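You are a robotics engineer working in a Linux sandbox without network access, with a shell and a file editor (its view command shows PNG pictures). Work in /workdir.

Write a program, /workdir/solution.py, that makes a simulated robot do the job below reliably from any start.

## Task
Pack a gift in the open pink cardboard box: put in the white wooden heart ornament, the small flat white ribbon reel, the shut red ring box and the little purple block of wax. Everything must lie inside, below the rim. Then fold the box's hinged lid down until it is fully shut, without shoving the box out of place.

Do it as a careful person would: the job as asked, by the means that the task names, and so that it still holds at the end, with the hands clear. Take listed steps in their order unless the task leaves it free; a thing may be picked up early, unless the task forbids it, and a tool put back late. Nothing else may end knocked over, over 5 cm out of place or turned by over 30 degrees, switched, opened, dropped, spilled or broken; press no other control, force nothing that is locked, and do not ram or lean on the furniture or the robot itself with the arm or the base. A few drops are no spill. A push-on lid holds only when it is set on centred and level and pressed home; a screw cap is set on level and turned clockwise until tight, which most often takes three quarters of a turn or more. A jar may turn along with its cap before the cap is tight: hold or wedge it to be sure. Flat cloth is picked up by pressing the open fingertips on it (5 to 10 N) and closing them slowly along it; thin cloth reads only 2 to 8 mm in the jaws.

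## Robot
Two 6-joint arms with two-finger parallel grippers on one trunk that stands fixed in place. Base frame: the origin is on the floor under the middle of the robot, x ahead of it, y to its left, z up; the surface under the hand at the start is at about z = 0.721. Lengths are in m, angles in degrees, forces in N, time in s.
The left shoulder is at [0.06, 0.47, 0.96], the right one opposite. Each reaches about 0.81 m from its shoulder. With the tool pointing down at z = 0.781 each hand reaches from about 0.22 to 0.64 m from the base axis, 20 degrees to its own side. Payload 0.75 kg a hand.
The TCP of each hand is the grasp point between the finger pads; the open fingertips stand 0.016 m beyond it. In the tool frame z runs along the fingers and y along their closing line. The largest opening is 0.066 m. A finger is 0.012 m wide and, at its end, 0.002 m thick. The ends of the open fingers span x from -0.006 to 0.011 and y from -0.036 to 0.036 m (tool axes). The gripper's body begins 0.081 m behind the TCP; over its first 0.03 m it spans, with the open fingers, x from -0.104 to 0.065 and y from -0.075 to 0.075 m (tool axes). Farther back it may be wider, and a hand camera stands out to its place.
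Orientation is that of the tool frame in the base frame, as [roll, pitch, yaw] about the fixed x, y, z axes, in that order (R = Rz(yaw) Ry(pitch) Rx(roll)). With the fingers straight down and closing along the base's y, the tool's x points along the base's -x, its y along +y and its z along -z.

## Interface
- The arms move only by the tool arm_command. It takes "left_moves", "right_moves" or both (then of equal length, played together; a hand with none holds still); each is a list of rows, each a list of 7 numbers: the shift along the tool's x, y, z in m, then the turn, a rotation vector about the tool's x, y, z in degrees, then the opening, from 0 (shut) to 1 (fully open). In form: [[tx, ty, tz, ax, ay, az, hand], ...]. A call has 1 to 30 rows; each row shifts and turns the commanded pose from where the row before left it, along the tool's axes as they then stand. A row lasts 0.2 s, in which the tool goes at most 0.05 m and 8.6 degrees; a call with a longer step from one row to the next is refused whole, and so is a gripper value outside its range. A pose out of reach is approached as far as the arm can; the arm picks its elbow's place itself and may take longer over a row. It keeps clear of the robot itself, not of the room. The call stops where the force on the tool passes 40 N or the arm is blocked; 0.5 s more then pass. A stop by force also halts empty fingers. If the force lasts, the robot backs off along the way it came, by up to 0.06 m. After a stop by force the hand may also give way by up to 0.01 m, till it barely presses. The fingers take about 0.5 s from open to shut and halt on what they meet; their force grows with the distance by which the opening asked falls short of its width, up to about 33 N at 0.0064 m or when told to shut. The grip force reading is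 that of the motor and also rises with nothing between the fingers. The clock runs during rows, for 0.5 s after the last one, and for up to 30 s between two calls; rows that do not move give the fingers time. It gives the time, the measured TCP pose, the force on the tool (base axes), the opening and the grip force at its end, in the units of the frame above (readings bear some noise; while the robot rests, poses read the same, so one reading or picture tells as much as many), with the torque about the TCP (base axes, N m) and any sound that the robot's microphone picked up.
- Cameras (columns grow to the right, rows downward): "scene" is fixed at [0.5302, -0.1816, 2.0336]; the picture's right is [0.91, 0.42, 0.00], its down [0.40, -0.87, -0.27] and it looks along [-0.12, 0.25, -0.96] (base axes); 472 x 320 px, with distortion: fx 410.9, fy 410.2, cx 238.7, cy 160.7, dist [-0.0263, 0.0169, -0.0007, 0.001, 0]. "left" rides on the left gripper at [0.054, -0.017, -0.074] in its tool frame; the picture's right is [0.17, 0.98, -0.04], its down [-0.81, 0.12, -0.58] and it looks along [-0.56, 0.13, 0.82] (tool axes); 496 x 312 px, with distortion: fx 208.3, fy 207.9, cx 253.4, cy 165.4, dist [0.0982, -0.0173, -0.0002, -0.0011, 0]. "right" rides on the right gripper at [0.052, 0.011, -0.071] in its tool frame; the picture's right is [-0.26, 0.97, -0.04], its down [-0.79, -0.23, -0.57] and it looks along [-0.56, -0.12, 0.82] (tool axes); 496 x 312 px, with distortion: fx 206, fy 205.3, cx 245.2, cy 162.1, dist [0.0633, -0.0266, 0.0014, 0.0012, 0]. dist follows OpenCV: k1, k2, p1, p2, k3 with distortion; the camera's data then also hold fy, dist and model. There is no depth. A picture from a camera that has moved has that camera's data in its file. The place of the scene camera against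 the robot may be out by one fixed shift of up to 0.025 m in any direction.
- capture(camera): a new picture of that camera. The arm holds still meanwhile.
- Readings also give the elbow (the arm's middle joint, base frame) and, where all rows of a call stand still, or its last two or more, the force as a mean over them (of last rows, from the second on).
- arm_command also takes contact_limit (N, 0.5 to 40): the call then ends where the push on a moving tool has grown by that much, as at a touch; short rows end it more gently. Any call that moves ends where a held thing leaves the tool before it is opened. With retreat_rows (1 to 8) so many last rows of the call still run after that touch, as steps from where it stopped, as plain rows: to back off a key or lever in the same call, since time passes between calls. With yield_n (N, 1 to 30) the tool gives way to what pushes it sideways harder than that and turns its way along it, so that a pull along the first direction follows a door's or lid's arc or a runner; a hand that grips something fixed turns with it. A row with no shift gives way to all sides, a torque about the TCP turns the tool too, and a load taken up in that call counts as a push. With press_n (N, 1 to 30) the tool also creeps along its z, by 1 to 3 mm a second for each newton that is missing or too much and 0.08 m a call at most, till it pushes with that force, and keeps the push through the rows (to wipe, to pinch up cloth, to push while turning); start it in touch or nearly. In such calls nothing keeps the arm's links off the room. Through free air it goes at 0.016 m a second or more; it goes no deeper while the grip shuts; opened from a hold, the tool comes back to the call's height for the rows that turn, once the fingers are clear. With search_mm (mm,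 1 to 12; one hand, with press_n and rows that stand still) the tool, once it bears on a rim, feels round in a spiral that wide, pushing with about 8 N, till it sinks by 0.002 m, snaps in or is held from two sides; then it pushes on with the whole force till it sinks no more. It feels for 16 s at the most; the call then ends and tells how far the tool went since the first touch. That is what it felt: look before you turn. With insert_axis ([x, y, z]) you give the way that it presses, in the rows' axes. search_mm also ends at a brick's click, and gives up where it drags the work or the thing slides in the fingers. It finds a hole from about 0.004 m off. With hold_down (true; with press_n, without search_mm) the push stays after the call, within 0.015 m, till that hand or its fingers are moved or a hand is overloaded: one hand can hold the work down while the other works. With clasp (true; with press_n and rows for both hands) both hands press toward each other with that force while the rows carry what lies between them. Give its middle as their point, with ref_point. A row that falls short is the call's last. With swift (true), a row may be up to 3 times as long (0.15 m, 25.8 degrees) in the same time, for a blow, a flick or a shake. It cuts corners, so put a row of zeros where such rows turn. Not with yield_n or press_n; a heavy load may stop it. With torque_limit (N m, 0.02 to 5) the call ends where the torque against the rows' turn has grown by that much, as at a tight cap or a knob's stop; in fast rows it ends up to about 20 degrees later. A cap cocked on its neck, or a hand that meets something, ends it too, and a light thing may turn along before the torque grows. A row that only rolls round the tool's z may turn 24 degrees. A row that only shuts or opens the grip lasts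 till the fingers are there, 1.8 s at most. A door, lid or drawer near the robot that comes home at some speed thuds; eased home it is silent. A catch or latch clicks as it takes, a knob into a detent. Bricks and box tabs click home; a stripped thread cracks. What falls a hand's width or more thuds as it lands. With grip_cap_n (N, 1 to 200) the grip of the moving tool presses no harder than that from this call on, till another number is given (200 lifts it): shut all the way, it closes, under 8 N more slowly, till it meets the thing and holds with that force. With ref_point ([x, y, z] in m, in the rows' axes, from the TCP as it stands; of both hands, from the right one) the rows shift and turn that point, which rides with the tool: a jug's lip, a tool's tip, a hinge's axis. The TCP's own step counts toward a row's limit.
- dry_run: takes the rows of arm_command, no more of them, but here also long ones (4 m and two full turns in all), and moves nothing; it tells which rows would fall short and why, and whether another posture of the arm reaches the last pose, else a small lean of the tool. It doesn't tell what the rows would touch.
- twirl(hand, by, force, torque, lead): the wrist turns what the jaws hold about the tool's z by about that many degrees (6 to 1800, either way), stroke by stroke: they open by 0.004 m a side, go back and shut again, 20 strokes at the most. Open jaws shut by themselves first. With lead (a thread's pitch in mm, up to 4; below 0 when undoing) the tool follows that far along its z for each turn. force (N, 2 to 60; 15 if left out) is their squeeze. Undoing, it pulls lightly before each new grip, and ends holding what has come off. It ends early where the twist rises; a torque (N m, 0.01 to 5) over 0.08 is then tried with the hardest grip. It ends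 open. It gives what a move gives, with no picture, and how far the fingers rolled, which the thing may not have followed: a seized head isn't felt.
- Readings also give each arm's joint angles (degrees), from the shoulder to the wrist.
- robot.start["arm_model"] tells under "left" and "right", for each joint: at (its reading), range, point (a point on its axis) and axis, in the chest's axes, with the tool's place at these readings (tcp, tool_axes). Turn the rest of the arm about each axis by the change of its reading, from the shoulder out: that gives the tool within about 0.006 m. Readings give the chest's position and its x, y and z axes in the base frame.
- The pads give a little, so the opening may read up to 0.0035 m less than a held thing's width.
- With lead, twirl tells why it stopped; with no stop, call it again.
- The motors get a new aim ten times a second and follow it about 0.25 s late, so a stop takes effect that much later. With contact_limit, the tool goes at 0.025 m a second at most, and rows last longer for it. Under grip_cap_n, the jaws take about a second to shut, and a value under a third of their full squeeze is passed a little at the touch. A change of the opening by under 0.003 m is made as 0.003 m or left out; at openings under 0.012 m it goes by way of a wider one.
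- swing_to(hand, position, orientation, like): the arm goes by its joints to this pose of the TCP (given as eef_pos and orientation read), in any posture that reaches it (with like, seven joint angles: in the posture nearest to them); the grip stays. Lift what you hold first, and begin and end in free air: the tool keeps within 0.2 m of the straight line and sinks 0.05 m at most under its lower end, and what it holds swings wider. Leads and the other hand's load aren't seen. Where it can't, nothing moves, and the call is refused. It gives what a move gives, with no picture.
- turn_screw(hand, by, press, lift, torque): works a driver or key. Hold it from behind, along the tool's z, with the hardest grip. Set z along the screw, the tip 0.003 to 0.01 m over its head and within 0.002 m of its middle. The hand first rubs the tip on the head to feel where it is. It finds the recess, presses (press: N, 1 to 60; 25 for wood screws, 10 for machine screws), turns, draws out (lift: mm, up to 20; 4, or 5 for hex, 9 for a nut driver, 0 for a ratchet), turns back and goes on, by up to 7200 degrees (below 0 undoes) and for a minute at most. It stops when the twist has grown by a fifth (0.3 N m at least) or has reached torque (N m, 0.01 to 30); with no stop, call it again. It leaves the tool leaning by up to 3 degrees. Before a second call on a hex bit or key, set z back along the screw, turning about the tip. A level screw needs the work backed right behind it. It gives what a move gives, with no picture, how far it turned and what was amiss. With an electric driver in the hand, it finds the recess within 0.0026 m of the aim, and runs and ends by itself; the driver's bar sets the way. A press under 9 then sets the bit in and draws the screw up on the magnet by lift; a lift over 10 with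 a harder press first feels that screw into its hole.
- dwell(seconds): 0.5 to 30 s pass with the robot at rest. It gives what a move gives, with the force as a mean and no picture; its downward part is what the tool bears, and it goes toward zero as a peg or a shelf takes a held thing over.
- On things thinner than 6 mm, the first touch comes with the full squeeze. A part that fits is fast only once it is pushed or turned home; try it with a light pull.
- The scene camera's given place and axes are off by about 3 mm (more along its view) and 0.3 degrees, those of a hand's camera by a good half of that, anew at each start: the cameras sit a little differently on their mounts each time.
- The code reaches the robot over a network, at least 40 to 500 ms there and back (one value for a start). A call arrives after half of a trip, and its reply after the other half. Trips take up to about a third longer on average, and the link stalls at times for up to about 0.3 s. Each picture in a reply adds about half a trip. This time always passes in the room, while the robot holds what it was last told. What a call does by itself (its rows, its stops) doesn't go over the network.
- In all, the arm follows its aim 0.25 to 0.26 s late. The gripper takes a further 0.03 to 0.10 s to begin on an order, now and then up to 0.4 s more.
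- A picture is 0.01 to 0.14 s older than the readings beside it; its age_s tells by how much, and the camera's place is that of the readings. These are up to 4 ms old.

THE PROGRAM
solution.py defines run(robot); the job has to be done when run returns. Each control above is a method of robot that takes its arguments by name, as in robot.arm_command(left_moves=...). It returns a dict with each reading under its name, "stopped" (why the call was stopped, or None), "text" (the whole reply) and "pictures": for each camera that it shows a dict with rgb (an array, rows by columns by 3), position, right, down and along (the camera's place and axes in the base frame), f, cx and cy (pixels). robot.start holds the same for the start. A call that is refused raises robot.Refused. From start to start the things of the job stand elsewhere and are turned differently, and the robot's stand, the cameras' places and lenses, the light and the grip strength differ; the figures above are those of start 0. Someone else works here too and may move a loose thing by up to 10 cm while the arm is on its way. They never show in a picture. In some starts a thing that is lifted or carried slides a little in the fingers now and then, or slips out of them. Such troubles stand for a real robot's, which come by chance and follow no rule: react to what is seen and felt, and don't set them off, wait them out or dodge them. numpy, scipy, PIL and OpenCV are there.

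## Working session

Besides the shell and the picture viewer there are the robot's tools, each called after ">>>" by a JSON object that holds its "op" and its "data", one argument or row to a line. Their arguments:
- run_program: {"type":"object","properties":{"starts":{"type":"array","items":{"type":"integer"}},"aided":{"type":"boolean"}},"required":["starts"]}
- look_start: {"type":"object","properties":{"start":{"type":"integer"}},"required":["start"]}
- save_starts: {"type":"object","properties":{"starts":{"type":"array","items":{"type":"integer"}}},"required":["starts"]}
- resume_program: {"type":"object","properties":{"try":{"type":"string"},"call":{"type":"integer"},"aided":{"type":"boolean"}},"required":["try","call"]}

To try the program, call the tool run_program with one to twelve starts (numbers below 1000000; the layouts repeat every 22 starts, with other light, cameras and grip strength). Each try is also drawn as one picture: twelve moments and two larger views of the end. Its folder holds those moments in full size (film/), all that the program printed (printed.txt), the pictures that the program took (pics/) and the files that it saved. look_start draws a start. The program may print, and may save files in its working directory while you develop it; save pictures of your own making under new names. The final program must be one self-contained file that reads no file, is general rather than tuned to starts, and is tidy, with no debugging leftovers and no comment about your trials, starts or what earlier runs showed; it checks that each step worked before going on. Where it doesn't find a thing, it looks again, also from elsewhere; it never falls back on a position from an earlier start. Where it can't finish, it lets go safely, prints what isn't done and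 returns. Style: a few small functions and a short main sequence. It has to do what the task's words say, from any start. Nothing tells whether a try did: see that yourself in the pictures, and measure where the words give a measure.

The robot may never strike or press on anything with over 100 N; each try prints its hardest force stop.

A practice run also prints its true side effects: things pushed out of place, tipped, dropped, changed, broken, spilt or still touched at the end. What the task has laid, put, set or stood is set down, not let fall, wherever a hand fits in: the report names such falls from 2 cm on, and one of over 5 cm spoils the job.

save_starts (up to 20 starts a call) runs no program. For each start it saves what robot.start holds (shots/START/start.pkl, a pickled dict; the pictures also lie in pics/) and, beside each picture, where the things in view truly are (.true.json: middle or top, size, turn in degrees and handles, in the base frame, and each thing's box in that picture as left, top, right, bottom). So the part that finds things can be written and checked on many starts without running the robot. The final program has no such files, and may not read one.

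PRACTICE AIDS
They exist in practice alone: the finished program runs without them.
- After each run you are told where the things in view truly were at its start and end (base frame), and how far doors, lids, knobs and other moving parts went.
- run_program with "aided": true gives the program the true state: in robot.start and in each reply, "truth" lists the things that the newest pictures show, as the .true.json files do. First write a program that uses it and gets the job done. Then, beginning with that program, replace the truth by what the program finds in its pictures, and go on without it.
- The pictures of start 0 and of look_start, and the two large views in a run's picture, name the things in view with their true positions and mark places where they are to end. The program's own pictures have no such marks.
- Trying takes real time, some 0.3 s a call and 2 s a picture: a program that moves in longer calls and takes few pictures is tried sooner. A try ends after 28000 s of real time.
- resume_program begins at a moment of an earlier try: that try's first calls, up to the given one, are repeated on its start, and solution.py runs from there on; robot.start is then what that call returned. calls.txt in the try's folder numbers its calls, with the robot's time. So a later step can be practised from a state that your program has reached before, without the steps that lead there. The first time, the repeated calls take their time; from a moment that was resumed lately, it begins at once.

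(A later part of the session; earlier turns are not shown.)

```bash
cd /workdir && wc -l src/*.py dev/spy.py && cat src/a_kin.py src/b_world.py
```

```text
  116 src/a_kin.py
  206 src/b_world.py
  413 src/c_see.py
  237 src/d_plan.py
   90 src/e_path.py
  176 src/f_arm.py
  266 src/g_task.py
   45 dev/spy.py
 1549 total
"""Pack four gifts in the pink box and fold its lid shut.

All places are in the base frame. Lengths are in m and angles in radians.
"""
from collections import namedtuple
from copy import copy

import cv2
import numpy as np
from scipy import ndimage
from scipy.spatial import ConvexHull
from scipy.spatial.transform import Rotation

DEG = np.pi / 180
UP = np.array([0.0, 0.0, 1.0])
RNG = np.random.default_rng(0)


class Trouble(Exception):
    """A step did not work out."""


# ---------------------------------------------------------------- geometry

def turn(axis, angle):
    """Rotation matrices about the x, y or z axis (0, 1, 2)."""
    angle = np.asarray(angle, float)
    j, k = (axis + 1) % 3, (axis + 2) % 3
    R = np.zeros(angle.shape + (3, 3))
    R[..., axis, axis] = 1
    R[..., j, j] = R[..., k, k] = np.cos(angle)
    R[..., k, j] = np.sin(angle)
    R[..., j, k] = -np.sin(angle)
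    return R


def frame(R=np.eye(3), p=(0, 0, 0)):
    """4 x 4 poses from rotations and positions."""
    p = np.asarray(p, float)
    T = np.zeros(np.broadcast_shapes(R.shape[:-2], p.shape[:-1]) + (4, 4))
    T[..., :3, :3], T[..., :3, 3], T[..., 3, 3] = R, p, 1
    return T


def shifted(T, offset):
    return frame(T[..., :3, :3], T[..., :3, 3] + offset)


def rigid(T):
    """A body's frame without its scale."""
    return frame(T[:3, :3] / norm(T[:3, 0]), T[:3, 3])


def apply(T, points):
    return points @ T[..., :3, :3].swapaxes(-1, -2) + T[..., None, :3, 3]


def grid(*values):
    """Every combination of the values, one to a row."""
    return np.stack(np.meshgrid(*values, indexing="ij"), -1).reshape(-1, len(values)).astype(float)


def norm(v):
    return np.linalg.norm(v, axis=-1)


def distance(points, block):
    """How far points lie from a cuboid, given by its frame and its lowest and highest corner."""
    T, low, high = block
    out = np.abs(apply(np.linalg.inv(T), points) - (low + high) / 2) - (high - low) / 2
    return np.sqrt(np.einsum("...i,...i", *[np.maximum(out, 0)] * 2))


def chunked(function, rows, size):
    """A function of many rows, worked out a few at a time to save memory."""
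    return np.concatenate([function(part) for part in np.array_split(rows, len(rows) // size + 1)])


# ---------------------------------------------------------------- the arms' kinematics

SHOULDER = {"left": np.array([0.06, 0.47, 0.96]), "right": np.array([0.06, -0.47, 0.96])}
UPPER_ARM, FOREARM, HAND, CRANK = np.hypot(0.3, 0.05955), 0.3, 0.1997, np.arctan2(0.05955, 0.3)
FLANGE, FULL = turn(1, 90 * DEG), 0.066
STAND = (np.eye(4), np.array([-0.3, -0.61, 0.76]), np.array([0.18, 0.61, 0.845]))


def forward(side, q):
    """The tool's pose for joint angles [waist, shoulder, elbow, roll, wrist, spin]."""
    fore = turn(2, q[..., 0]) @ turn(1, q[..., 1] + q[..., 2] - 90 * DEG)
    R = fore @ turn(0, q[..., 3]) @ turn(1, q[..., 4]) @ turn(0, q[..., 5]) @ FLANGE
    return frame(R, elbow(side, q) + FOREARM * fore[..., 0] + HAND * R[..., 2])


def elbow(side, q):
    return SHOULDER[side] + UPPER_ARM * (turn(2, q[..., 0]) @ turn(1, q[..., 1] + CRANK))[..., 2]


def inverse(side, T):
    """Joint angles for tool poses; a pose out of reach gives a straight elbow."""
    wrist = T[..., :3, 3] - HAND * T[..., :3, 2] - SHOULDER[side]
    d = norm(wrist)
    waist = np.arctan2(wrist[..., 1], wrist[..., 0])
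    lift = np.arccos(np.clip((UPPER_ARM ** 2 + d ** 2 - FOREARM ** 2) / (2 * UPPER_ARM * d), -1, 1))
    bend = np.arccos(np.clip((d ** 2 - UPPER_ARM ** 2 - FOREARM ** 2) / (2 * UPPER_ARM * FOREARM), -1, 1))
    shoulder = np.arccos(wrist[..., 2] / d) - lift - CRANK
    fore = turn(2, waist) @ turn(1, shoulder + bend + CRANK - 90 * DEG)
    M = fore.swapaxes(-1, -2) @ T[..., :3, :3] @ FLANGE.T
    return np.stack([waist, shoulder, bend + CRANK, np.arctan2(M[..., 1, 0], -M[..., 2, 0]),
                     np.arccos(np.clip(M[..., 0, 0], -1, 1)), np.arctan2(M[..., 0, 1], M[..., 0, 2])], -1)


def read_pose(reply, side):
    R = Rotation.from_euler("xyz", reply[side + "_orientation"], degrees=True).as_matrix()
    return frame(R, reply[side + "_eef_pos"])


# ---------------------------------------------------------------- the things and what is known of them

GIFTS = ("heart", "reel", "ring box", "wax")
SIZE = {"heart": np.array([0.094, 0.022, 0.083]), "reel": np.array([0.056, 0.056, 0.014]),
        "ring box": np.array([0.048, 0.048, 0.035]), "wax": np.array([0.024, 0.024, 0.014])}
LENGTH, WIDTH, HEIGHT, CARD, FLAP = 0.29, 0.18, 0.095, 0.003, 0.03
HINGE = np.array([-LENGTH / 2, 0, HEIGHT + 0.001])
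Edges = namedtuple("Edges", "middle along one other clear")
Lie = namedtuple("Lie", "name frame height period sides grip level")


def cuboid(low, high):
    return grid(*zip(low, high))


def rounded(size, corner, bevel):
    """Corners of a block that stands on z = 0, with rounded upright edges and bevelled rims."""
    a = (np.arange(16) + 0.5) * np.pi / 8
    ray = np.c_[np.cos(a), np.sin(a)]
    layers = (bevel, 0), (0.3 * bevel, 0.3 * bevel), (0, bevel)
    return np.vstack([np.c_[np.sign(ray) * (size[:2] / 2 - corner) + ray * (corner - inset), np.full(16, z)]
                      for inset, rise in layers for z in (rise, size[2] - rise)])


def heart_solids():
    half = [(0, 66), (6, 75), (13, 81), (23, 83), (34, 80), (43, 71), (47, 58), (42, 42), (33, 28), (14, 8), (0, 8)]
    lobes = [np.array([(sign * x, y, z) for x, z in half for y in (-9.5, 9.5)]) / 1000 for sign in (-1, 1)]
    return lobes + [cuboid((-0.025, -0.011, 0), (0.025, 0.011, 0.008))]


def fingertips():
    """The last 36 mm of the fully open fingers, in the tool frame."""
    tip, root = grid((-0.001, 0.0094), (0.033, 0.0336), (0.016,)), grid((-0.0073, 0.017), (0.033, 0.0476), (-0.02,))
    return [np.vstack([tip, root]) * (1, sign, 1) for sign in (-1, 1)]


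def clear_ways(point, hulls):
    """For each direction in a cube of 11 x 11 x 11, whether a ray from the point misses the convex hulls."""
    ways, clear = grid(*[range(-5, 6)] * 3), np.ones(11 ** 3, bool)
    for faces in hulls:
        rate = ways @ faces[:, :3].T + 1e-9
        t = -(faces @ np.r_[point, 1] + 0.001) / rate
        clear &= np.where(rate < 0, t, 0).max(1) >= np.where(rate > 0, t, np.inf).min(1)
    return clear.reshape(11, 11, 11)


def edges_of(solids, step):
    """Short pieces of the edges of convex solids, each with the normals of its two faces and from where it shows."""
    rows, hulls = [], [ConvexHull(corners) for corners in solids]
    for hull in hulls:
        others = [h.equations for h in hulls if h is not hull]
        for (i, k), j in np.ndenumerate(hull.neighbors):
            one, other = hull.equations[[i, j], :3]
            if i < j and one @ other < 0.9999:
                a, b = hull.points[np.delete(hull.simplices[i], k)]
                n = int(np.ceil(norm(b - a) / step))
                along = (b - a) / n * np.sign(np.cross(one, other) @ (b - a))
                rows += [(p, along, one, other, clear_ways(p, others)) for p in a + np.outer((np.arange(n) + 0.5) / n, b - a)
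                         if all(max(faces @ np.r_[p, 1]) > 1e-4 for faces in others)]
    return Edges(*map(np.array, zip(*rows)))


# Each body as cuboids (lowest and highest corner) for clearance, and as convex solids for its outline.
BLOCKS = {"box": [((-LENGTH / 2, y, 0), (LENGTH / 2, y + CARD, HEIGHT)) for y in (-WIDTH / 2, WIDTH / 2 - CARD)] +
                 [((x, -WIDTH / 2, 0), (x + CARD, WIDTH / 2, HEIGHT)) for x in (-LENGTH / 2, LENGTH / 2 - CARD)],
          "lid": [((0, -WIDTH / 2, 0), (LENGTH + CARD, WIDTH / 2, CARD)),
                  ((LENGTH, -WIDTH / 2, -FLAP), (LENGTH + CARD, WIDTH / 2, 0))],
          "heart": [((-0.046, -0.01, 0), (0.046, 0.01, 0.083))],
          "reel": [((-0.028, -0.015, 0), (0.028, 0.015, 0.014)), ((-0.015, -0.028, 0), (0.015, 0.028, 0.014))],
          "ring box": [((-0.024, -0.024, 0), (0.024, 0.024, 0.035))], "wax": [((-0.012, -0.012, 0), (0.012, 0.012, 0.014))]}
SOLIDS = {"box": [cuboid((-LENGTH / 2, -WIDTH / 2, 0), (LENGTH / 2, WIDTH / 2, HEIGHT))],
          "lid": [cuboid(*block) for block in BLOCKS["lid"]], "heart": heart_solids(),
          "reel": [rounded(SIZE["reel"], 0.028, 0)], "ring box": [rounded(SIZE["ring box"], 0.006, 0.004)],
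          "wax": [rounded(SIZE["wax"], 0.004, 0.003)], "fingers": fingertips()}
EDGES = {name: edges_of(solids, {"box": 0.012, "lid": 0.012, "fingers": 0.004}.get(name, 0.008)) for name, solids in SOLIDS.items()}


def lying(name, R, period, sides=0, grip=0.0, level=0.0):
    """A way for a body to lie, turned by R. It looks the same after a turn by the period (in degrees), and can be
    gripped from so many sides, across this width, this far above its own foot."""
    corners = np.vstack(SOLIDS[name]) @ R.T
    low, high = corners.min(0), corners.max(0)
    return Lie(name, frame(R, -np.r_[(low + high)[:2] / 2, low[2]]), high[2] - low[2], period * DEG, sides, grip, level)


# The usual way comes first. A heart that has rolled onto a lobe has no grips of its own, for it is stood up again.
LEVEL, TIPPED = np.eye(3), turn(0, 90 * DEG)
LIES = {name: [lying(name, *way) for way in ways] for name, ways in {
    "box": [(LEVEL, 360)],
    "heart": [(LEVEL, 180, 2, 0.019, 0.049), (turn(2, 90 * DEG) @ TIPPED, 360, 2, 0.05, 0.004), (turn(1, 66 * DEG), 360)],
    "reel": [(LEVEL, 0, 24, 0.056, 0.007), (TIPPED, 180, 2, 0.014, 0.007)],
    "ring box": [(LEVEL, 90, 4, 0.048, 0.013), (TIPPED, 180, 2, 0.035, 0.0175)],
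    "wax": [(LEVEL, 90, 4, 0.024, 0.007), (TIPPED, 180, 2, 0.014, 0.007)]}.items()}

# The unknowns, each with how far it may be off at first. A camera has a turn and a shift, an arm the offsets of
# its joints (their mean, and as they are now), and a body x, y, yaw and the log of its scale.
DOUBT = {"table": [0.006], "lid": [4 * DEG], "scene camera": [0.005] * 3 + [0.012] * 3,
         **{side + " camera": [0.003] * 3 + [0.0012] * 3 for side in SHOULDER},
         **{side + " mean": np.array([1.2, 0.6, 0.6, 2.5, 1.6, 2.5]) * DEG for side in SHOULDER},
         **{side: np.array([0.12, 0.1, 0.15, 0.3, 0.3, 0.35]) * DEG for side in SHOULDER},
         **{name: [0.015, 0.015, 8 * DEG, 0.015] for name in ("box",) + GIFTS}}
SLOT = {name: np.arange(end - len(doubt), end)
        for (name, doubt), end in zip(DOUBT.items(), np.cumsum([len(d) for d in DOUBT.values()]))}


CELL, CORNER, CELLS, LEVELS, TALLEST = 0.01, np.array([0.1, -0.75]), (95, 150), 41, 26


def cell(points):
    """Indices into the map of the table."""
    index = np.clip(np.rint((points[..., :2] - CORNER) / CELL).astype(int), 0, np.array(CELLS) - 1)
    return index[..., 0], index[..., 1]


class World:
    """The estimate of the things' places and of the cameras' and joints' errors, with its covariance."""

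    def __init__(self):
        self.cov = np.diag(np.concatenate(list(DOUBT.values())) ** 2)
        self.x = np.zeros(len(self.cov))
        self.x[SLOT["table"]], self.x[SLOT["lid"]] = 0.721, 101 * DEG
        self.known, self.packed, self.fallen = [], [], frozenset()
        self.lie = {name: lies[0] for name, lies in LIES.items()}
        # The distance to the nearest clutter, and the table's corner. Until they are mapped, both may be anywhere.
        self.room = np.broadcast_to(np.maximum(np.arange(LEVELS) - TALLEST, 0) * CELL, CELLS + (LEVELS,))
        self.corner = frame(p=(-9, -9, 0))
        self.postures = {side: np.inf for side in SHOULDER}

    @property
    def table(self):
        return self.x[SLOT["table"][0]]

    @property
    def lid(self):
        return self.x[SLOT["lid"][0]]

    def with_lid(self, angle):
        """A copy in which the lid stands at this angle."""
        other = copy(self)
        other.x = np.where(np.arange(len(self.x)) == SLOT["lid"][0], angle, self.x)
        return other

    def pose(self, name, x=None):
        """A body's frame, scaled to its size; x may hold many trial estimates."""
        x = self.x if x is None else x
        if name == "lid":
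            return self.pose("box", x) @ frame(turn(1, -x[..., SLOT["lid"][0]]), HINGE)
        px, py, yaw, scale = np.moveaxis(x[..., SLOT[name]], -1, 0)
        z = x[..., SLOT["table"][0]] + CARD * (name in self.packed)
        return frame(turn(2, yaw) * np.exp(scale)[..., None, None], np.stack([px, py, z], -1)) @ self.lie[name].frame

    def spot(self, name):
        """A body's x, y and yaw."""
        return self.x[SLOT[name][:3]]

    def handling(self, name):
        """The way of lying for which a gift is gripped, and in which it is set down."""
        return self.lie[name] if self.lie[name].sides else LIES[name][0]

    def loosen(self, part, doubt):
        """Allow for a change of this size in the first few unknowns of a part."""
        slot = SLOT[part][:len(doubt)]
        self.cov[slot, slot] += np.square(doubt)

    def drift(self, side, q):
        """Allow for the change of an arm's offsets about their mean, now that it has come to this posture."""
        kept, now = np.exp(-0.02 - abs(q - self.postures[side]).max() / (90 * DEG)), SLOT[side]
        F = np.eye(len(self.x))
        F[now, now], F[now, SLOT[side + " mean"]] = kept, 1 - kept
        self.x, self.cov, self.postures = F @ self.x, F @ self.cov @ F.T, {**self.postures, side: q}
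        self.loosen(side, DOUBT[side] * np.sqrt(1 - kept ** 2))

    def reset(self, part, values, doubt):
        """Begin the estimate of the first few unknowns of a part anew."""
        slot = SLOT[part][:len(doubt)]
        self.x[slot], self.cov[slot, :], self.cov[:, slot] = values, 0, 0
        self.loosen(part, doubt)

    def put(self, lie, spot, doubt):
        """Take a body to lie in this way at this x, y, yaw now. What is packed goes along with the box."""
        name, before = lie.name, self.spot(lie.name)
        self.reset(name, spot, doubt)
        self.forget(name)
        self.known, self.lie = self.known + [name], {**self.lie, name: lie}
        if name == "box":
            self.known += ["lid"] * ("lid" not in self.known)
            for gift in self.packed:
                self.put(self.lie[gift], spot + turn(2, spot[2] - before[2]) @ (self.spot(gift) - before), [0.005, 0.005, 4 * DEG])
        elif self.in_box(spot[None])[0]:
            self.packed.append(name)

    def forget(self, name):
        self.known, self.packed = ([n for n in names if n != name] for names in (self.known, self.packed))

    def inland(self, points):
        """How far inside the table's edges these places lie."""
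        return ((points[..., :2] - self.corner[:2, 3]) @ self.corner[:2, :2]).min(-1)

    def in_box(self, points):
        return (np.abs(apply(np.linalg.inv(self.pose("box")), points)[:, :2]) < (LENGTH / 2, WIDTH / 2)).all(1)

    def blocks(self, without=(), x=None):
        """Every known body as cuboids: a frame, and the lowest and highest corner in it."""
        return [(self.pose(name, x), *np.array(block)) for name in self.known if name not in without for block in BLOCKS[name]]
```

```bash
cd /workdir && cat src/c_see.py
```

```text
# ---------------------------------------------------------------- seeing

# Per body: the mix of red, green and blue in which it stands out, and a contrast that counts as half an edge.
CONTRAST = {"box": ((1, -1, 0), 0.06), "lid": ((1, -1, 0), 0.06), "ring box": ((1, -0.8, -0.8), 0.08),
            "wax": ((-0.3, -0.9, 1), 0.07), "heart": ((0, 0.7, 0.3), 0.04), "reel": ((0, 0.7, 0.3), 0.04),
            "fingers": ((0, -1, 0), 0.1)}
WHITE = ("heart", "reel")
MATCH = {"box": 0.4, "lid": 0.3, "fingers": 0.3, "heart": 0.3, "reel": 0.35, "ring box": 0.4, "wax": 0.4}
CHANCE = 0.12
# The velvet's sheen blurs the ring box's outline by about this many pixels.
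FUZZ = {"ring box": 2.5}
# Per body: the search's steps in x, y and yaw, and a few points inside it.
STEP = {name: np.array([step, step, yaw * DEG]) for name, step, yaw in
        (("box", 0.015, 5), ("heart", 0.008, 12), ("reel", 0.006, 15), ("ring box", 0.006, 15), ("wax", 0.005, 22.5))}
CORE = {"box": grid((-0.12, -0.04, 0.04, 0.12), (-0.07, 0.07), (0.015, 0.08)), "lid": grid((0.06, 0.16, 0.26), (-0.06, 0.06), (0,)),
        "heart": np.r_[grid((-0.03, 0.03), (0,), (0.05, 0.07)), grid((0,), (0,), (0.02, 0.05))],
        **{name: grid((-0.25, 0.25), (-0.25, 0.25), (0.7,)) * SIZE[name] for name in GIFTS[1:]}}
FINGER = np.array([(x, y, z) for z, xs, ys in ((0.018, (-0.007, 0.009), (-0.002, 0.004)),
                                               (-0.03, (-0.021, 0.025), (-0.001, 0.025)),
                                               (-0.058, (-0.025, 0.033), (-0.001, 0.031))) for x in xs for y in ys])
Find = namedtuple("Find", "score lie spot")


def camera_pose(picture):
    axes = Rotation.from_matrix(np.array([picture[k] for k in ("right", "down", "along")]).T)
    return frame(axes.as_matrix(), picture["position"])


def white_point(rgb):
    """The colour of the bright, near-neutral surfaces in a picture."""
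    pixels = cv2.blur(rgb.astype(np.float32), (3, 3))[::2, ::2].reshape(-1, 3) + 5
    pixels = pixels[pixels.mean(1) >= np.percentile(pixels.mean(1), 60)]
    tint, middle = np.log(pixels[:, ::2] / pixels[:, 1:2]), np.zeros(2)
    for radius in (0.25, 0.15, 0.08, 0.05, 0.05):
        near = norm(tint - middle) <= max(radius, norm(tint - middle).min())
        middle = np.median(tint[near], 0)
    return np.median(pixels[near], 0)


def colours(rgb, blown):
    """Where a white-balanced picture has the colour of each body, and of the bare table in any light and in full light."""
    r, g, b = np.moveaxis(np.log(np.maximum(cv2.GaussianBlur(rgb, (0, 0), 0.7), 0.03)), -1, 0)
    red, blue = r - g, b - g
    pink = (red > 0.15) & (red < 0.9) & (blue > -0.06) & (blue < 0.7 * red) | blown[..., 0] & (red > 0.04)
    white = (red > -0.12) & (red < 0.3) & (blue > -0.1) & (blue < 0.15) & (g > -0.95) | blown.all(2)
    return {"box": pink, "lid": pink, "ring box": (red > 0.7) & (blue < 0.5 * red), "heart": white, "reel": white,
            "wax": (blue > 0.28) & (blue > 0.8 * red) & (red > 0.1),
            "table": (red > -0.1) & (red < 0.2) & (blue > -0.08) & (blue < 0.12) & (g > -0.85),
            "lit table": (np.abs(red - 0.015) < 0.06) & (np.abs(blue) < 0.045) & (g > -0.33)}


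class View:
    """An undistorted, white-balanced picture and how its camera is mounted."""

    def __init__(self, picture, white, camera, mount=None, opening=0.0):
        self.camera, self.mount, self.wide = camera, mount, mount is not None and bool(opening > FULL - 0.0005)
        self.given = self.fitted = camera_pose(picture)
        self.K = np.array([[picture["f"], 0, picture["cx"]], [0, picture["fy"], picture["cy"]], [0, 0, 1]])
        rgb = picture["rgb"].astype(np.float32) / white
        maps = cv2.initUndistortRectifyMap(self.K, np.array(picture["dist"]), None, self.K, rgb.shape[1::-1], cv2.CV_32FC1)
        self.rgb = cv2.remap(rgb, *maps, cv2.INTER_CUBIC, borderMode=cv2.BORDER_REPLICATE)
        self.open = cv2.remap(np.ones(rgb.shape[:2], np.uint8), *maps, cv2.INTER_NEAREST)
        self.open = ndimage.binary_erosion(self.open, iterations=3).astype(np.uint8)
        self.slopes, self.colours = {}, colours(self.rgb, self.rgb * white > 245)
        if mount is not None:
            self.q = inverse(camera, self.given @ np.linalg.inv(mount))
            for sign in (-1, 1):
                self.blank(apply(np.linalg.inv(mount), (FINGER + (0, opening / 2, 0)) * (1, sign, 1)), self.open)

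    def blank(self, corners, mask, border=5):
        """Clear from a mask what a convex solid covers; its corners are in the camera's axes."""
        if corners[:, 2].max() > 0.004:
            hull = cv2.convexHull(self.pixels(np.maximum(corners, (-9, -9, 0.004))).astype(np.int32))
            cv2.polylines(cv2.fillConvexPoly(mask, hull, 0), [hull], True, 0, border)

    def error(self, x):
        e = x[..., SLOT[self.camera + " camera"]]
        return frame(turn(0, e[..., 0]) @ turn(1, e[..., 1]) @ turn(2, e[..., 2]), e[..., 3:])

    def pose(self, x):
        """The camera's true pose under the estimate x."""
        if self.mount is None:
            return self.given @ self.error(x)
        return forward(self.camera, self.q + x[..., SLOT[self.camera]]) @ self.mount @ self.error(x)

    def facing(self, world, name, x):
        """A body's frame in the camera's axes."""
        if name == "fingers":
            return np.linalg.inv(self.mount @ self.error(x))
        return np.linalg.inv(self.pose(x)) @ world.pose(name, x)

    def pixels(self, points):
        depth = points[..., 2:]
        return np.where(depth > 0.003, points @ self.K[:2].T / np.maximum(depth, 0.003), -1)

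    def at(self, image, pixels):
        column = np.clip(pixels[..., 0] + 0.5, 0, image.shape[1] - 1).astype(int)
        return image[np.clip(pixels[..., 1] + 0.5, 0, image.shape[0] - 1).astype(int), column]

    def slope(self, name, blur):
        """The picture's gradient in a body's colour mix, in units of its contrast."""
        mix, contrast = CONTRAST[name]
        if (mix, blur) not in self.slopes:
            image = cv2.GaussianBlur(self.rgb @ np.float32(mix), (0, 0), blur) * np.float32(np.hypot(blur, 1) * 2.5 / contrast)
            self.slopes[mix, blur] = np.dstack(np.gradient(image)[::-1])
        return self.slopes[mix, blur]

    def crests(self, name, blur):
        """The gradient scaled to less than 1, and the less the farther off the crest of an edge."""
        if (CONTRAST[name], blur) not in self.slopes:
            slope, side = self.slope(name, blur), 2 * int(2 * blur) + 3
            slope = slope - cv2.GaussianBlur(slope, (0, 0), 1 + 2 * blur)
            top = cv2.dilate(norm(slope), np.ones((side, side))) + 1e-6
            self.slopes[CONTRAST[name], blur] = slope * (norm(slope) / top / (1 + top))[..., None]
        return self.slopes[CONTRAST[name], blur]

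    def shade(self, world, without):
        """Work out how deep each pixel sees before a finger or a known body is in the way."""
        camera, (rows, columns) = self.fitted, self.open.shape
        rays = apply(camera, grid(range(0, columns, 2), range(0, rows, 2), [1]) @ np.linalg.inv(self.K).T)
        depth = np.minimum(first_hit(camera[:3, 3], rays, world.blocks(without)), 9).reshape(-1, (rows + 1) // 2).T
        self.depth = cv2.erode(cv2.resize(depth, (columns, rows), interpolation=cv2.INTER_NEAREST), np.ones((7, 7))) * self.open

    def shows(self, points):
        """The pixels of points in the camera's axes, and whether nothing is in the way of them."""
        pixels = self.pixels(points)
        return pixels, self.at(self.depth, pixels) > np.maximum(0.96 * points[..., 2], 0)


def support(name, slope, inward):
    """How much of a gradient bears out an edge that has the body on this side."""
    across = (slope * inward).sum(-1)
    aslant = np.abs(slope[..., 0] * inward[..., 1] - slope[..., 1] * inward[..., 0])
    return np.maximum((np.abs(across) if name in WHITE else across) - aslant, 0)


def outline(view, name, T, stride=1):
    """The edge pieces that show for each trial frame T: which trial, which piece, place, inward normal, length."""
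    edges = Edges(*(column[::stride] for column in EDGES[name]))
    eye = np.linalg.inv(T)[:, :3, 3]
    one, other = (eye @ n.T > (n * edges.middle).sum(1) for n in (edges.one, edges.other))
    crease = ((edges.one * edges.other).sum(1) < 0.5) & (name in WHITE)
    trial, piece = np.nonzero((one != other) | (one & other & crease))
    if len(SOLIDS[name]) > 1:
        way = eye[trial] - edges.middle[piece]
        clear = edges.clear[(piece, *np.rint(5 + 5 * way / abs(way).max(1, keepdims=True)).astype(int).T)]
        trial, piece = trial[clear], piece[clear]
    R = T[trial, :3, :3]
    points = np.einsum("nij,nj->ni", R, edges.middle[piece]) + T[trial, :3, 3]
    across = np.cross(points, np.einsum("nij,nj->ni", R, edges.along[piece]))[:, :2]
    length = norm(across) + 1e-12
    inward = across * (np.where(one[trial, piece], -1, 1) / length)[:, None]
    return trial, piece, points, inward, stride * length * view.K[0, 0] / np.maximum(points[:, 2], 0.02) ** 2


def first_hit(eye, points, blocks):
    """How far the line of sight to each point gets before it meets one of the cuboids, in units of its length."""
    hit = np.full(len(points), np.inf)
    for T, low, high in blocks:
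        ends = apply(np.linalg.inv(T), np.vstack([eye, points]))
        t = (np.array([low, high])[:, None] - ends[0]) / (ends[1:] - ends[0] + 1e-12)
        enters = np.maximum(t.min(0).max(1), 0)
        hit = np.where(enters < t.max(0).min(1), np.minimum(hit, enters), hit)
    return hit


def visible(world, view, name, x):
    """The points of a body's outline that the view shows, with inward normals and lengths in pixels."""
    _, piece, before, inward, length = outline(view, name, view.facing(world, name, x[None]))
    local, camera = EDGES[name].middle[piece], view.pose(x)
    if name == "fingers":
        return local[local[:, 2] > -0.019], inward[local[:, 2] > -0.019], length[local[:, 2] > -0.019] / 2
    points, eye = apply(world.pose(name, x), local), camera[:3, 3]
    if name in GIFTS:
        hidden = first_hit(eye, points, world.blocks(without=[name], x=x)) < 1
    else:
        beside = points - 2 * (inward @ camera[:3, :2].T) * norm(points - eye)[:, None] / view.K[0, 0]
        hidden = first_hit(eye, beside, world.blocks(without=GIFTS, x=x)) < np.inf
    keep = (view.at(view.open, view.pixels(before)) > 0) & ~hidden
    return local[keep], inward[keep], np.minimum(length[keep], 12)


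def project(world, view, name, local, trials):
    return view.pixels(apply(view.facing(world, name, trials), local))


def align(world, view, names):
    """The likeliest of many estimates drawn from the present doubt, narrowed in a few rounds."""
    seen = [(name, *visible(world, view, name, world.x)) for name in names]
    root, best = np.linalg.cholesky(world.cov), np.zeros(len(world.x))
    for width, blur in ((1, 4), (0.4, 2), (0.15, 2)):
        draws = best + np.r_[np.zeros((1, len(best))), width * RNG.normal(size=(1500, len(best)))]
        trials, score = world.x + draws @ root.T, 0
        for name, local, inward, length in seen:
            pixels = project(world, view, name, local[::2], trials)
            fit = support(name, view.at(view.crests(name, blur), pixels), inward[::2])
            score = score + fit @ length[::2]
        best = draws[np.argmax(score)]
    return world.x + root @ best


def measure(world, view, name, x, reach):
    """Seek each edge across its line. Gives how it moves with the unknowns, how far off it lies, its support and length."""
    local, inward, length = visible(world, view, name, x)
    if not len(local):
        return np.zeros((0, len(x))), length, length, length
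    pixels = project(world, view, name, local, x + 1e-5 * np.eye(len(x) + 1, len(x), -1))
    jacobian = ((pixels[1:] - pixels[0]) * inward).sum(-1).T / 1e-5
    steps = np.linspace(-reach, reach, 33)
    line = np.float32(pixels[0, :, None] + steps[:, None] * inward[:, None])
    fit = support(name, cv2.remap(view.slope(name, 0.8), line, None, cv2.INTER_CUBIC), inward[:, None])
    peak = np.argmax(fit * np.exp(-0.5 * (steps / reach) ** 2), 1)
    return jacobian, steps[peak], (fit / (1 + fit))[np.arange(len(peak)), peak] * (peak % 32 > 0), length


def refine(world, view, names, x):
    """An iterated Kalman step on the bodies' edges. Gives the estimate, its covariance and each body's match."""
    prior = np.linalg.inv(world.cov)
    for reach in (6, 4, 3, 2, 2, 2):
        parts = [measure(world, view, name, x, reach) for name in names]
        J, offset, fit, length = (np.concatenate(column) for column in zip(*parts))
        step = np.zeros(len(x))
        for _ in range(3):
            weight = 0.25 * length * fit ** 2 / (1 + (3 * (offset - J @ step) / reach) ** 2)
            cov = np.linalg.inv(prior + (J.T * weight) @ J)
            step = cov @ ((J.T * weight) @ offset + prior @ (world.x - x))
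        x = x + step
    match = {name: np.average(fit * (abs(offset) < 1.3), weights=length)
             for name, (_, offset, fit, length) in zip(names, parts) if length.sum() > 20}
    return x, (cov + cov.T) / 2, match


def observe(world, view):
    """Correct the estimate by one view. Gives for each body that lay in view how well it matched, from 0 to 1."""
    if view.mount is not None:
        world.drift(view.camera, view.q)
    names = [name for name in world.known + ["fingers"] * view.wide if visible(world, view, name, world.x)[2].sum() > 20]
    matches = {}
    while names:
        x, cov, match = refine(world, view, names, align(world, view, names))
        matches.update(match)
        poor = [name for name in match if match[name] < MATCH[name]]
        if not poor:
            world.x, world.cov = x, cov
            break
        names.remove(min(poor, key=match.get))
    view.fitted = view.pose(world.x)
    return matches


def trial_frames(world, lie, spots):
    """The frames of a body's parts if it lay in this way at these x, y, yaw."""
    z = world.table + CARD * world.in_box(spots) * (lie.name in GIFTS)
    T = frame(turn(2, spots[:, 2]), np.c_[spots[:, :2], z]) @ lie.frame
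    return [(lie.name, T)] + [("lid", T @ frame(turn(1, -world.lid), HINGE))] * (lie.name == "box")


def colour_count(view, name, T):
    """For each trial frame: how many points inside a body show its colour, and how many show at all."""
    pixels, shown = view.shows(apply(T, CORE[name]))
    return np.array([(shown & view.at(view.colours[name], pixels)).sum(1), shown.sum(1)])


def colour_share(world, view, name):
    """The share of a body's place in a view that has its colour."""
    return view.at(view.colours[name] * view.open, project(world, view, name, EDGES[name].middle, world.x)).mean()


def plausible(world, views, lie, spots):
    """Whether the views show a body's colour at each of these spots, and no other gift is there."""
    parts = trial_frames(world, lie, spots)
    right, shown = sum(colour_count(view, name, np.linalg.inv(view.fitted) @ T) for view in views for name, T in parts)
    keep = right > 0.63 * (shown + 0.7)
    for block in world.blocks(["box", "lid", lie.name]) * (lie.name in GIFTS):
        keep[keep] = distance(apply(parts[0][1][keep], CORE[lie.name]), block).min(1) > 0
    return keep


def balanced(trial, inward, length):
    """Lengths weighted so that the edges of one direction, which any strip would bear out, do not prevail in a trial."""
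    doubled = inward[:, 0] ** 2 - inward[:, 1] ** 2, 2 * inward[:, 0] * inward[:, 1]
    return length * (1 - sum(d * (np.bincount(trial, d * length) / (np.bincount(trial, length) + 1))[trial] for d in doubled))


def evidence(world, views, lie, spots, blur=0.8):
    """For each spot, how strongly the views' edges and colours speak for a body lying there."""
    total = np.zeros(len(spots))
    for name, frames in trial_frames(world, lie, spots):
        for view in views:
            T = np.linalg.inv(view.fitted) @ frames
            right, inside = colour_count(view, name, T)
            seen = np.flatnonzero(inside)
            trial, _, points, inward, length = outline(view, name, T[seen], 3 if len(spots) > 1000 else 1)
            pixels, shown = view.shows(points)
            trial, length = seen[trial], balanced(trial, inward, np.minimum(length, 24) * shown)
            fit = support(name, view.at(view.crests(name, max(blur, FUZZ.get(name, 0))), pixels), inward)
            fit -= CHANCE + 0.4 * ((inside - right) / (inside + 1))[trial]
            total += np.bincount(trial, length * fit, len(spots)) / np.sqrt(np.bincount(trial, length, len(spots)) + 20)
            total += 0.25 * right * (name == "box")
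    return total


def anywhere(spots):
    return np.min([norm(spots[:, :2] - shoulder[:2]) for shoulder in SHOULDER.values()], 0) < 0.8


def near(spot, radius, swing=np.pi):
    return lambda spots: (norm(spots[:, :2] - spot[:2]) < radius) & (np.cos(spots[:, 2] - spot[2]) >= np.cos(swing))


def search(world, views, lie, allowed):
    """The allowed x, y and yaw on the table at which the views best show a body lying in this way."""
    step = STEP[lie.name]
    for view in views:
        view.shade(world, [lie.name] if lie.name in GIFTS else world.known)
    spots = grid(np.arange(0.18, 0.85, step[0]), np.arange(-0.65, 0.65, step[1]), np.arange(0, max(lie.period - DEG, DEG), step[2]))
    spots = spots[(world.inland(spots) > 0.01) & allowed(spots)]
    spots = spots[chunked(lambda part: plausible(world, views, lie, part), spots, 20000)]
    for width, blur, apart, kept in ((0, 2, 3, 150), (0.5, 1.2, 2, 20), (0.3, 0.8, 0.5, 10), (0.12, 0.8, 1, 1)):
        if not len(spots):
            return Find(0, lie, None)
        if width:
            nudges = RNG.normal(size=(len(spots), max(900 // len(spots), 16), 3)) * width * step
            spots = np.r_[spots, (spots[:, None] + nudges).reshape(-1, 3)]
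        score = chunked(lambda part: evidence(world, views, lie, part, blur), spots, 4000)
        spots = spots[np.argsort(-score)]
        _, peaks = np.unique(np.rint(spots / (apart * step)), axis=0, return_index=True)
        spots = spots[np.sort(peaks)[:kept]]
    return Find(score.max(), lie, spots[0])


def locate(world, views, name, enough, allowed=anywhere):
    """Seek a body in the views, lying in any of its ways, and enter it if there is enough evidence for it."""
    usual, *others = (search(world, views, lie, allowed) for lie in LIES[name])
    DEBUG("locate", name, usual.spot, [round(float(find.score), 1) for find in [usual] + others])
    best = max([usual] + [find._replace(score=0.85 * find.score) for find in others], key=lambda find: find.score)
    if best.score > enough:
        world.put(best.lie, best.spot, [0.03, 0.03, 6 * DEG] if len(views) == 1 else [0.005, 0.005, 4 * DEG])
    return best.score > enough


def strayed(world, view, name, radius):
    """Whether a view shows a body clearly better a little way off than where it was. If so, it is entered there."""
    spot = world.spot(name)
    find = search(world, [view], world.lie[name], near(spot, radius, 50 * DEG))
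    stayed = evidence(world, [view], find.lie, spot[None])[0]
    if stayed == 0 or find.score < max(stayed, 0) + 0.5:
        return False
    change = find.spot - spot
    DEBUG("strayed?", name, change * (1e3, 1e3, 1 / DEG), find.score, stayed)
    if norm(change[:2]) + abs(change[2]) * LENGTH / 2 * (name == "box") < 0.008:
        return False
    world.put(find.lie, find.spot, [0.004, 0.004, 2 * DEG])
    return True


def lid_evidence(world, view, angles):
    """For each angle of the lid, in lid areas: the pink beside the box that it would cover, less what is not pink."""
    def covered(name, trial):
        mask = np.ones_like(view.open)
        for corners in SOLIDS[name]:
            view.blank(apply(view.facing(trial, name, trial.x), corners), mask, 1)
        return mask == 0

    box = covered("box", world)
    worth = np.where(view.colours["lid"], ~box, -1 - box) * view.open
    scale = (norm(view.facing(world, "lid", world.x)[:3, 3]) / view.K[0, 0]) ** 2 / (LENGTH * WIDTH)
    return scale * np.array([worth[covered("lid", world.with_lid(angle))].sum() for angle in angles])


def votes(world, views, levels, colour):
    """For the cells over the table: in how many views each lies before its bare top, and in how many before something on it."""
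    points = grid(*(np.arange(n) * CELL for n in CELLS + (levels,))).reshape(*CELLS, levels, 3) + np.r_[CORNER, world.table]
    bare, covered = np.zeros((2,) + points.shape[:3])
    for view in views:
        told, camera = view.open.copy(), view.fitted
        for name in world.known:
            for corners in SOLIDS[name]:
                view.blank(apply(np.linalg.inv(camera) @ world.pose(name), corners), told)
        rays = points - camera[:3, 3]
        behind = camera[:3, 3] + rays * (world.table - camera[2, 3]) / np.minimum(rays[..., 2:], -0.01)
        pixels = view.pixels(apply(np.linalg.inv(camera), points))
        counts = view.at(told, pixels) * (world.inland(behind) > 0) * (behind[..., 0] > STAND[2][0] + 0.04)
        plain = view.at(view.colours[colour], pixels)
        bare, covered = bare + counts * plain, covered + counts * ~plain * (norm(behind - points) < 0.4)
    return bare, covered


def map_table(world, views):
    """Find the table's near corner: that of the quarter plane which holds the most bare top and the least else."""
    world.corner = World().corner
    bare, covered = votes(world, views, 1, "lit table")
    worth, cells = ((bare - 0.5 * covered) / (bare + covered + 1)).ravel(), grid(*map(np.arange, CELLS)) + CORNER / CELL
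    best = -np.inf
    for R in turn(2, np.arange(180, 360, 1.5) * DEG):
        total = np.histogram2d(*(cells @ -R[:2, :2]).T, 300, [(-150, 150)] * 2, weights=worth)[0].cumsum(0).cumsum(1)
        if total.max() > best:
            corner = (149 - np.array(np.unravel_index(np.argmax(total), total.shape))) * CELL
            best, world.corner = total.max(), frame(R, R[:, :2] @ corner)


def map_clutter(world, views):
    """Take whatever hides the table's top in nearly all views for clutter, and for taller than it looks."""
    bare, covered = votes(world, views, TALLEST, "table")
    solid = ndimage.binary_opening(covered >= 2 + 2.5 * bare, np.ones((2, 2, 2)))
    stands = solid[..., 2:7].sum(2) > 1
    stands &= world.inland(grid(*map(np.arange, CELLS)) * CELL + CORNER).reshape(CELLS) > CELL
    height = ndimage.binary_opening(stands, np.ones((3, 3))) * np.maximum(solid.sum(2) + 3, TALLEST // 2)
    height = ndimage.grey_closing(height, 11)
    height[-1, 0] = 1
    world.room = ndimage.distance_transform_edt(np.arange(LEVELS) >= height[..., None]) * CELL
```

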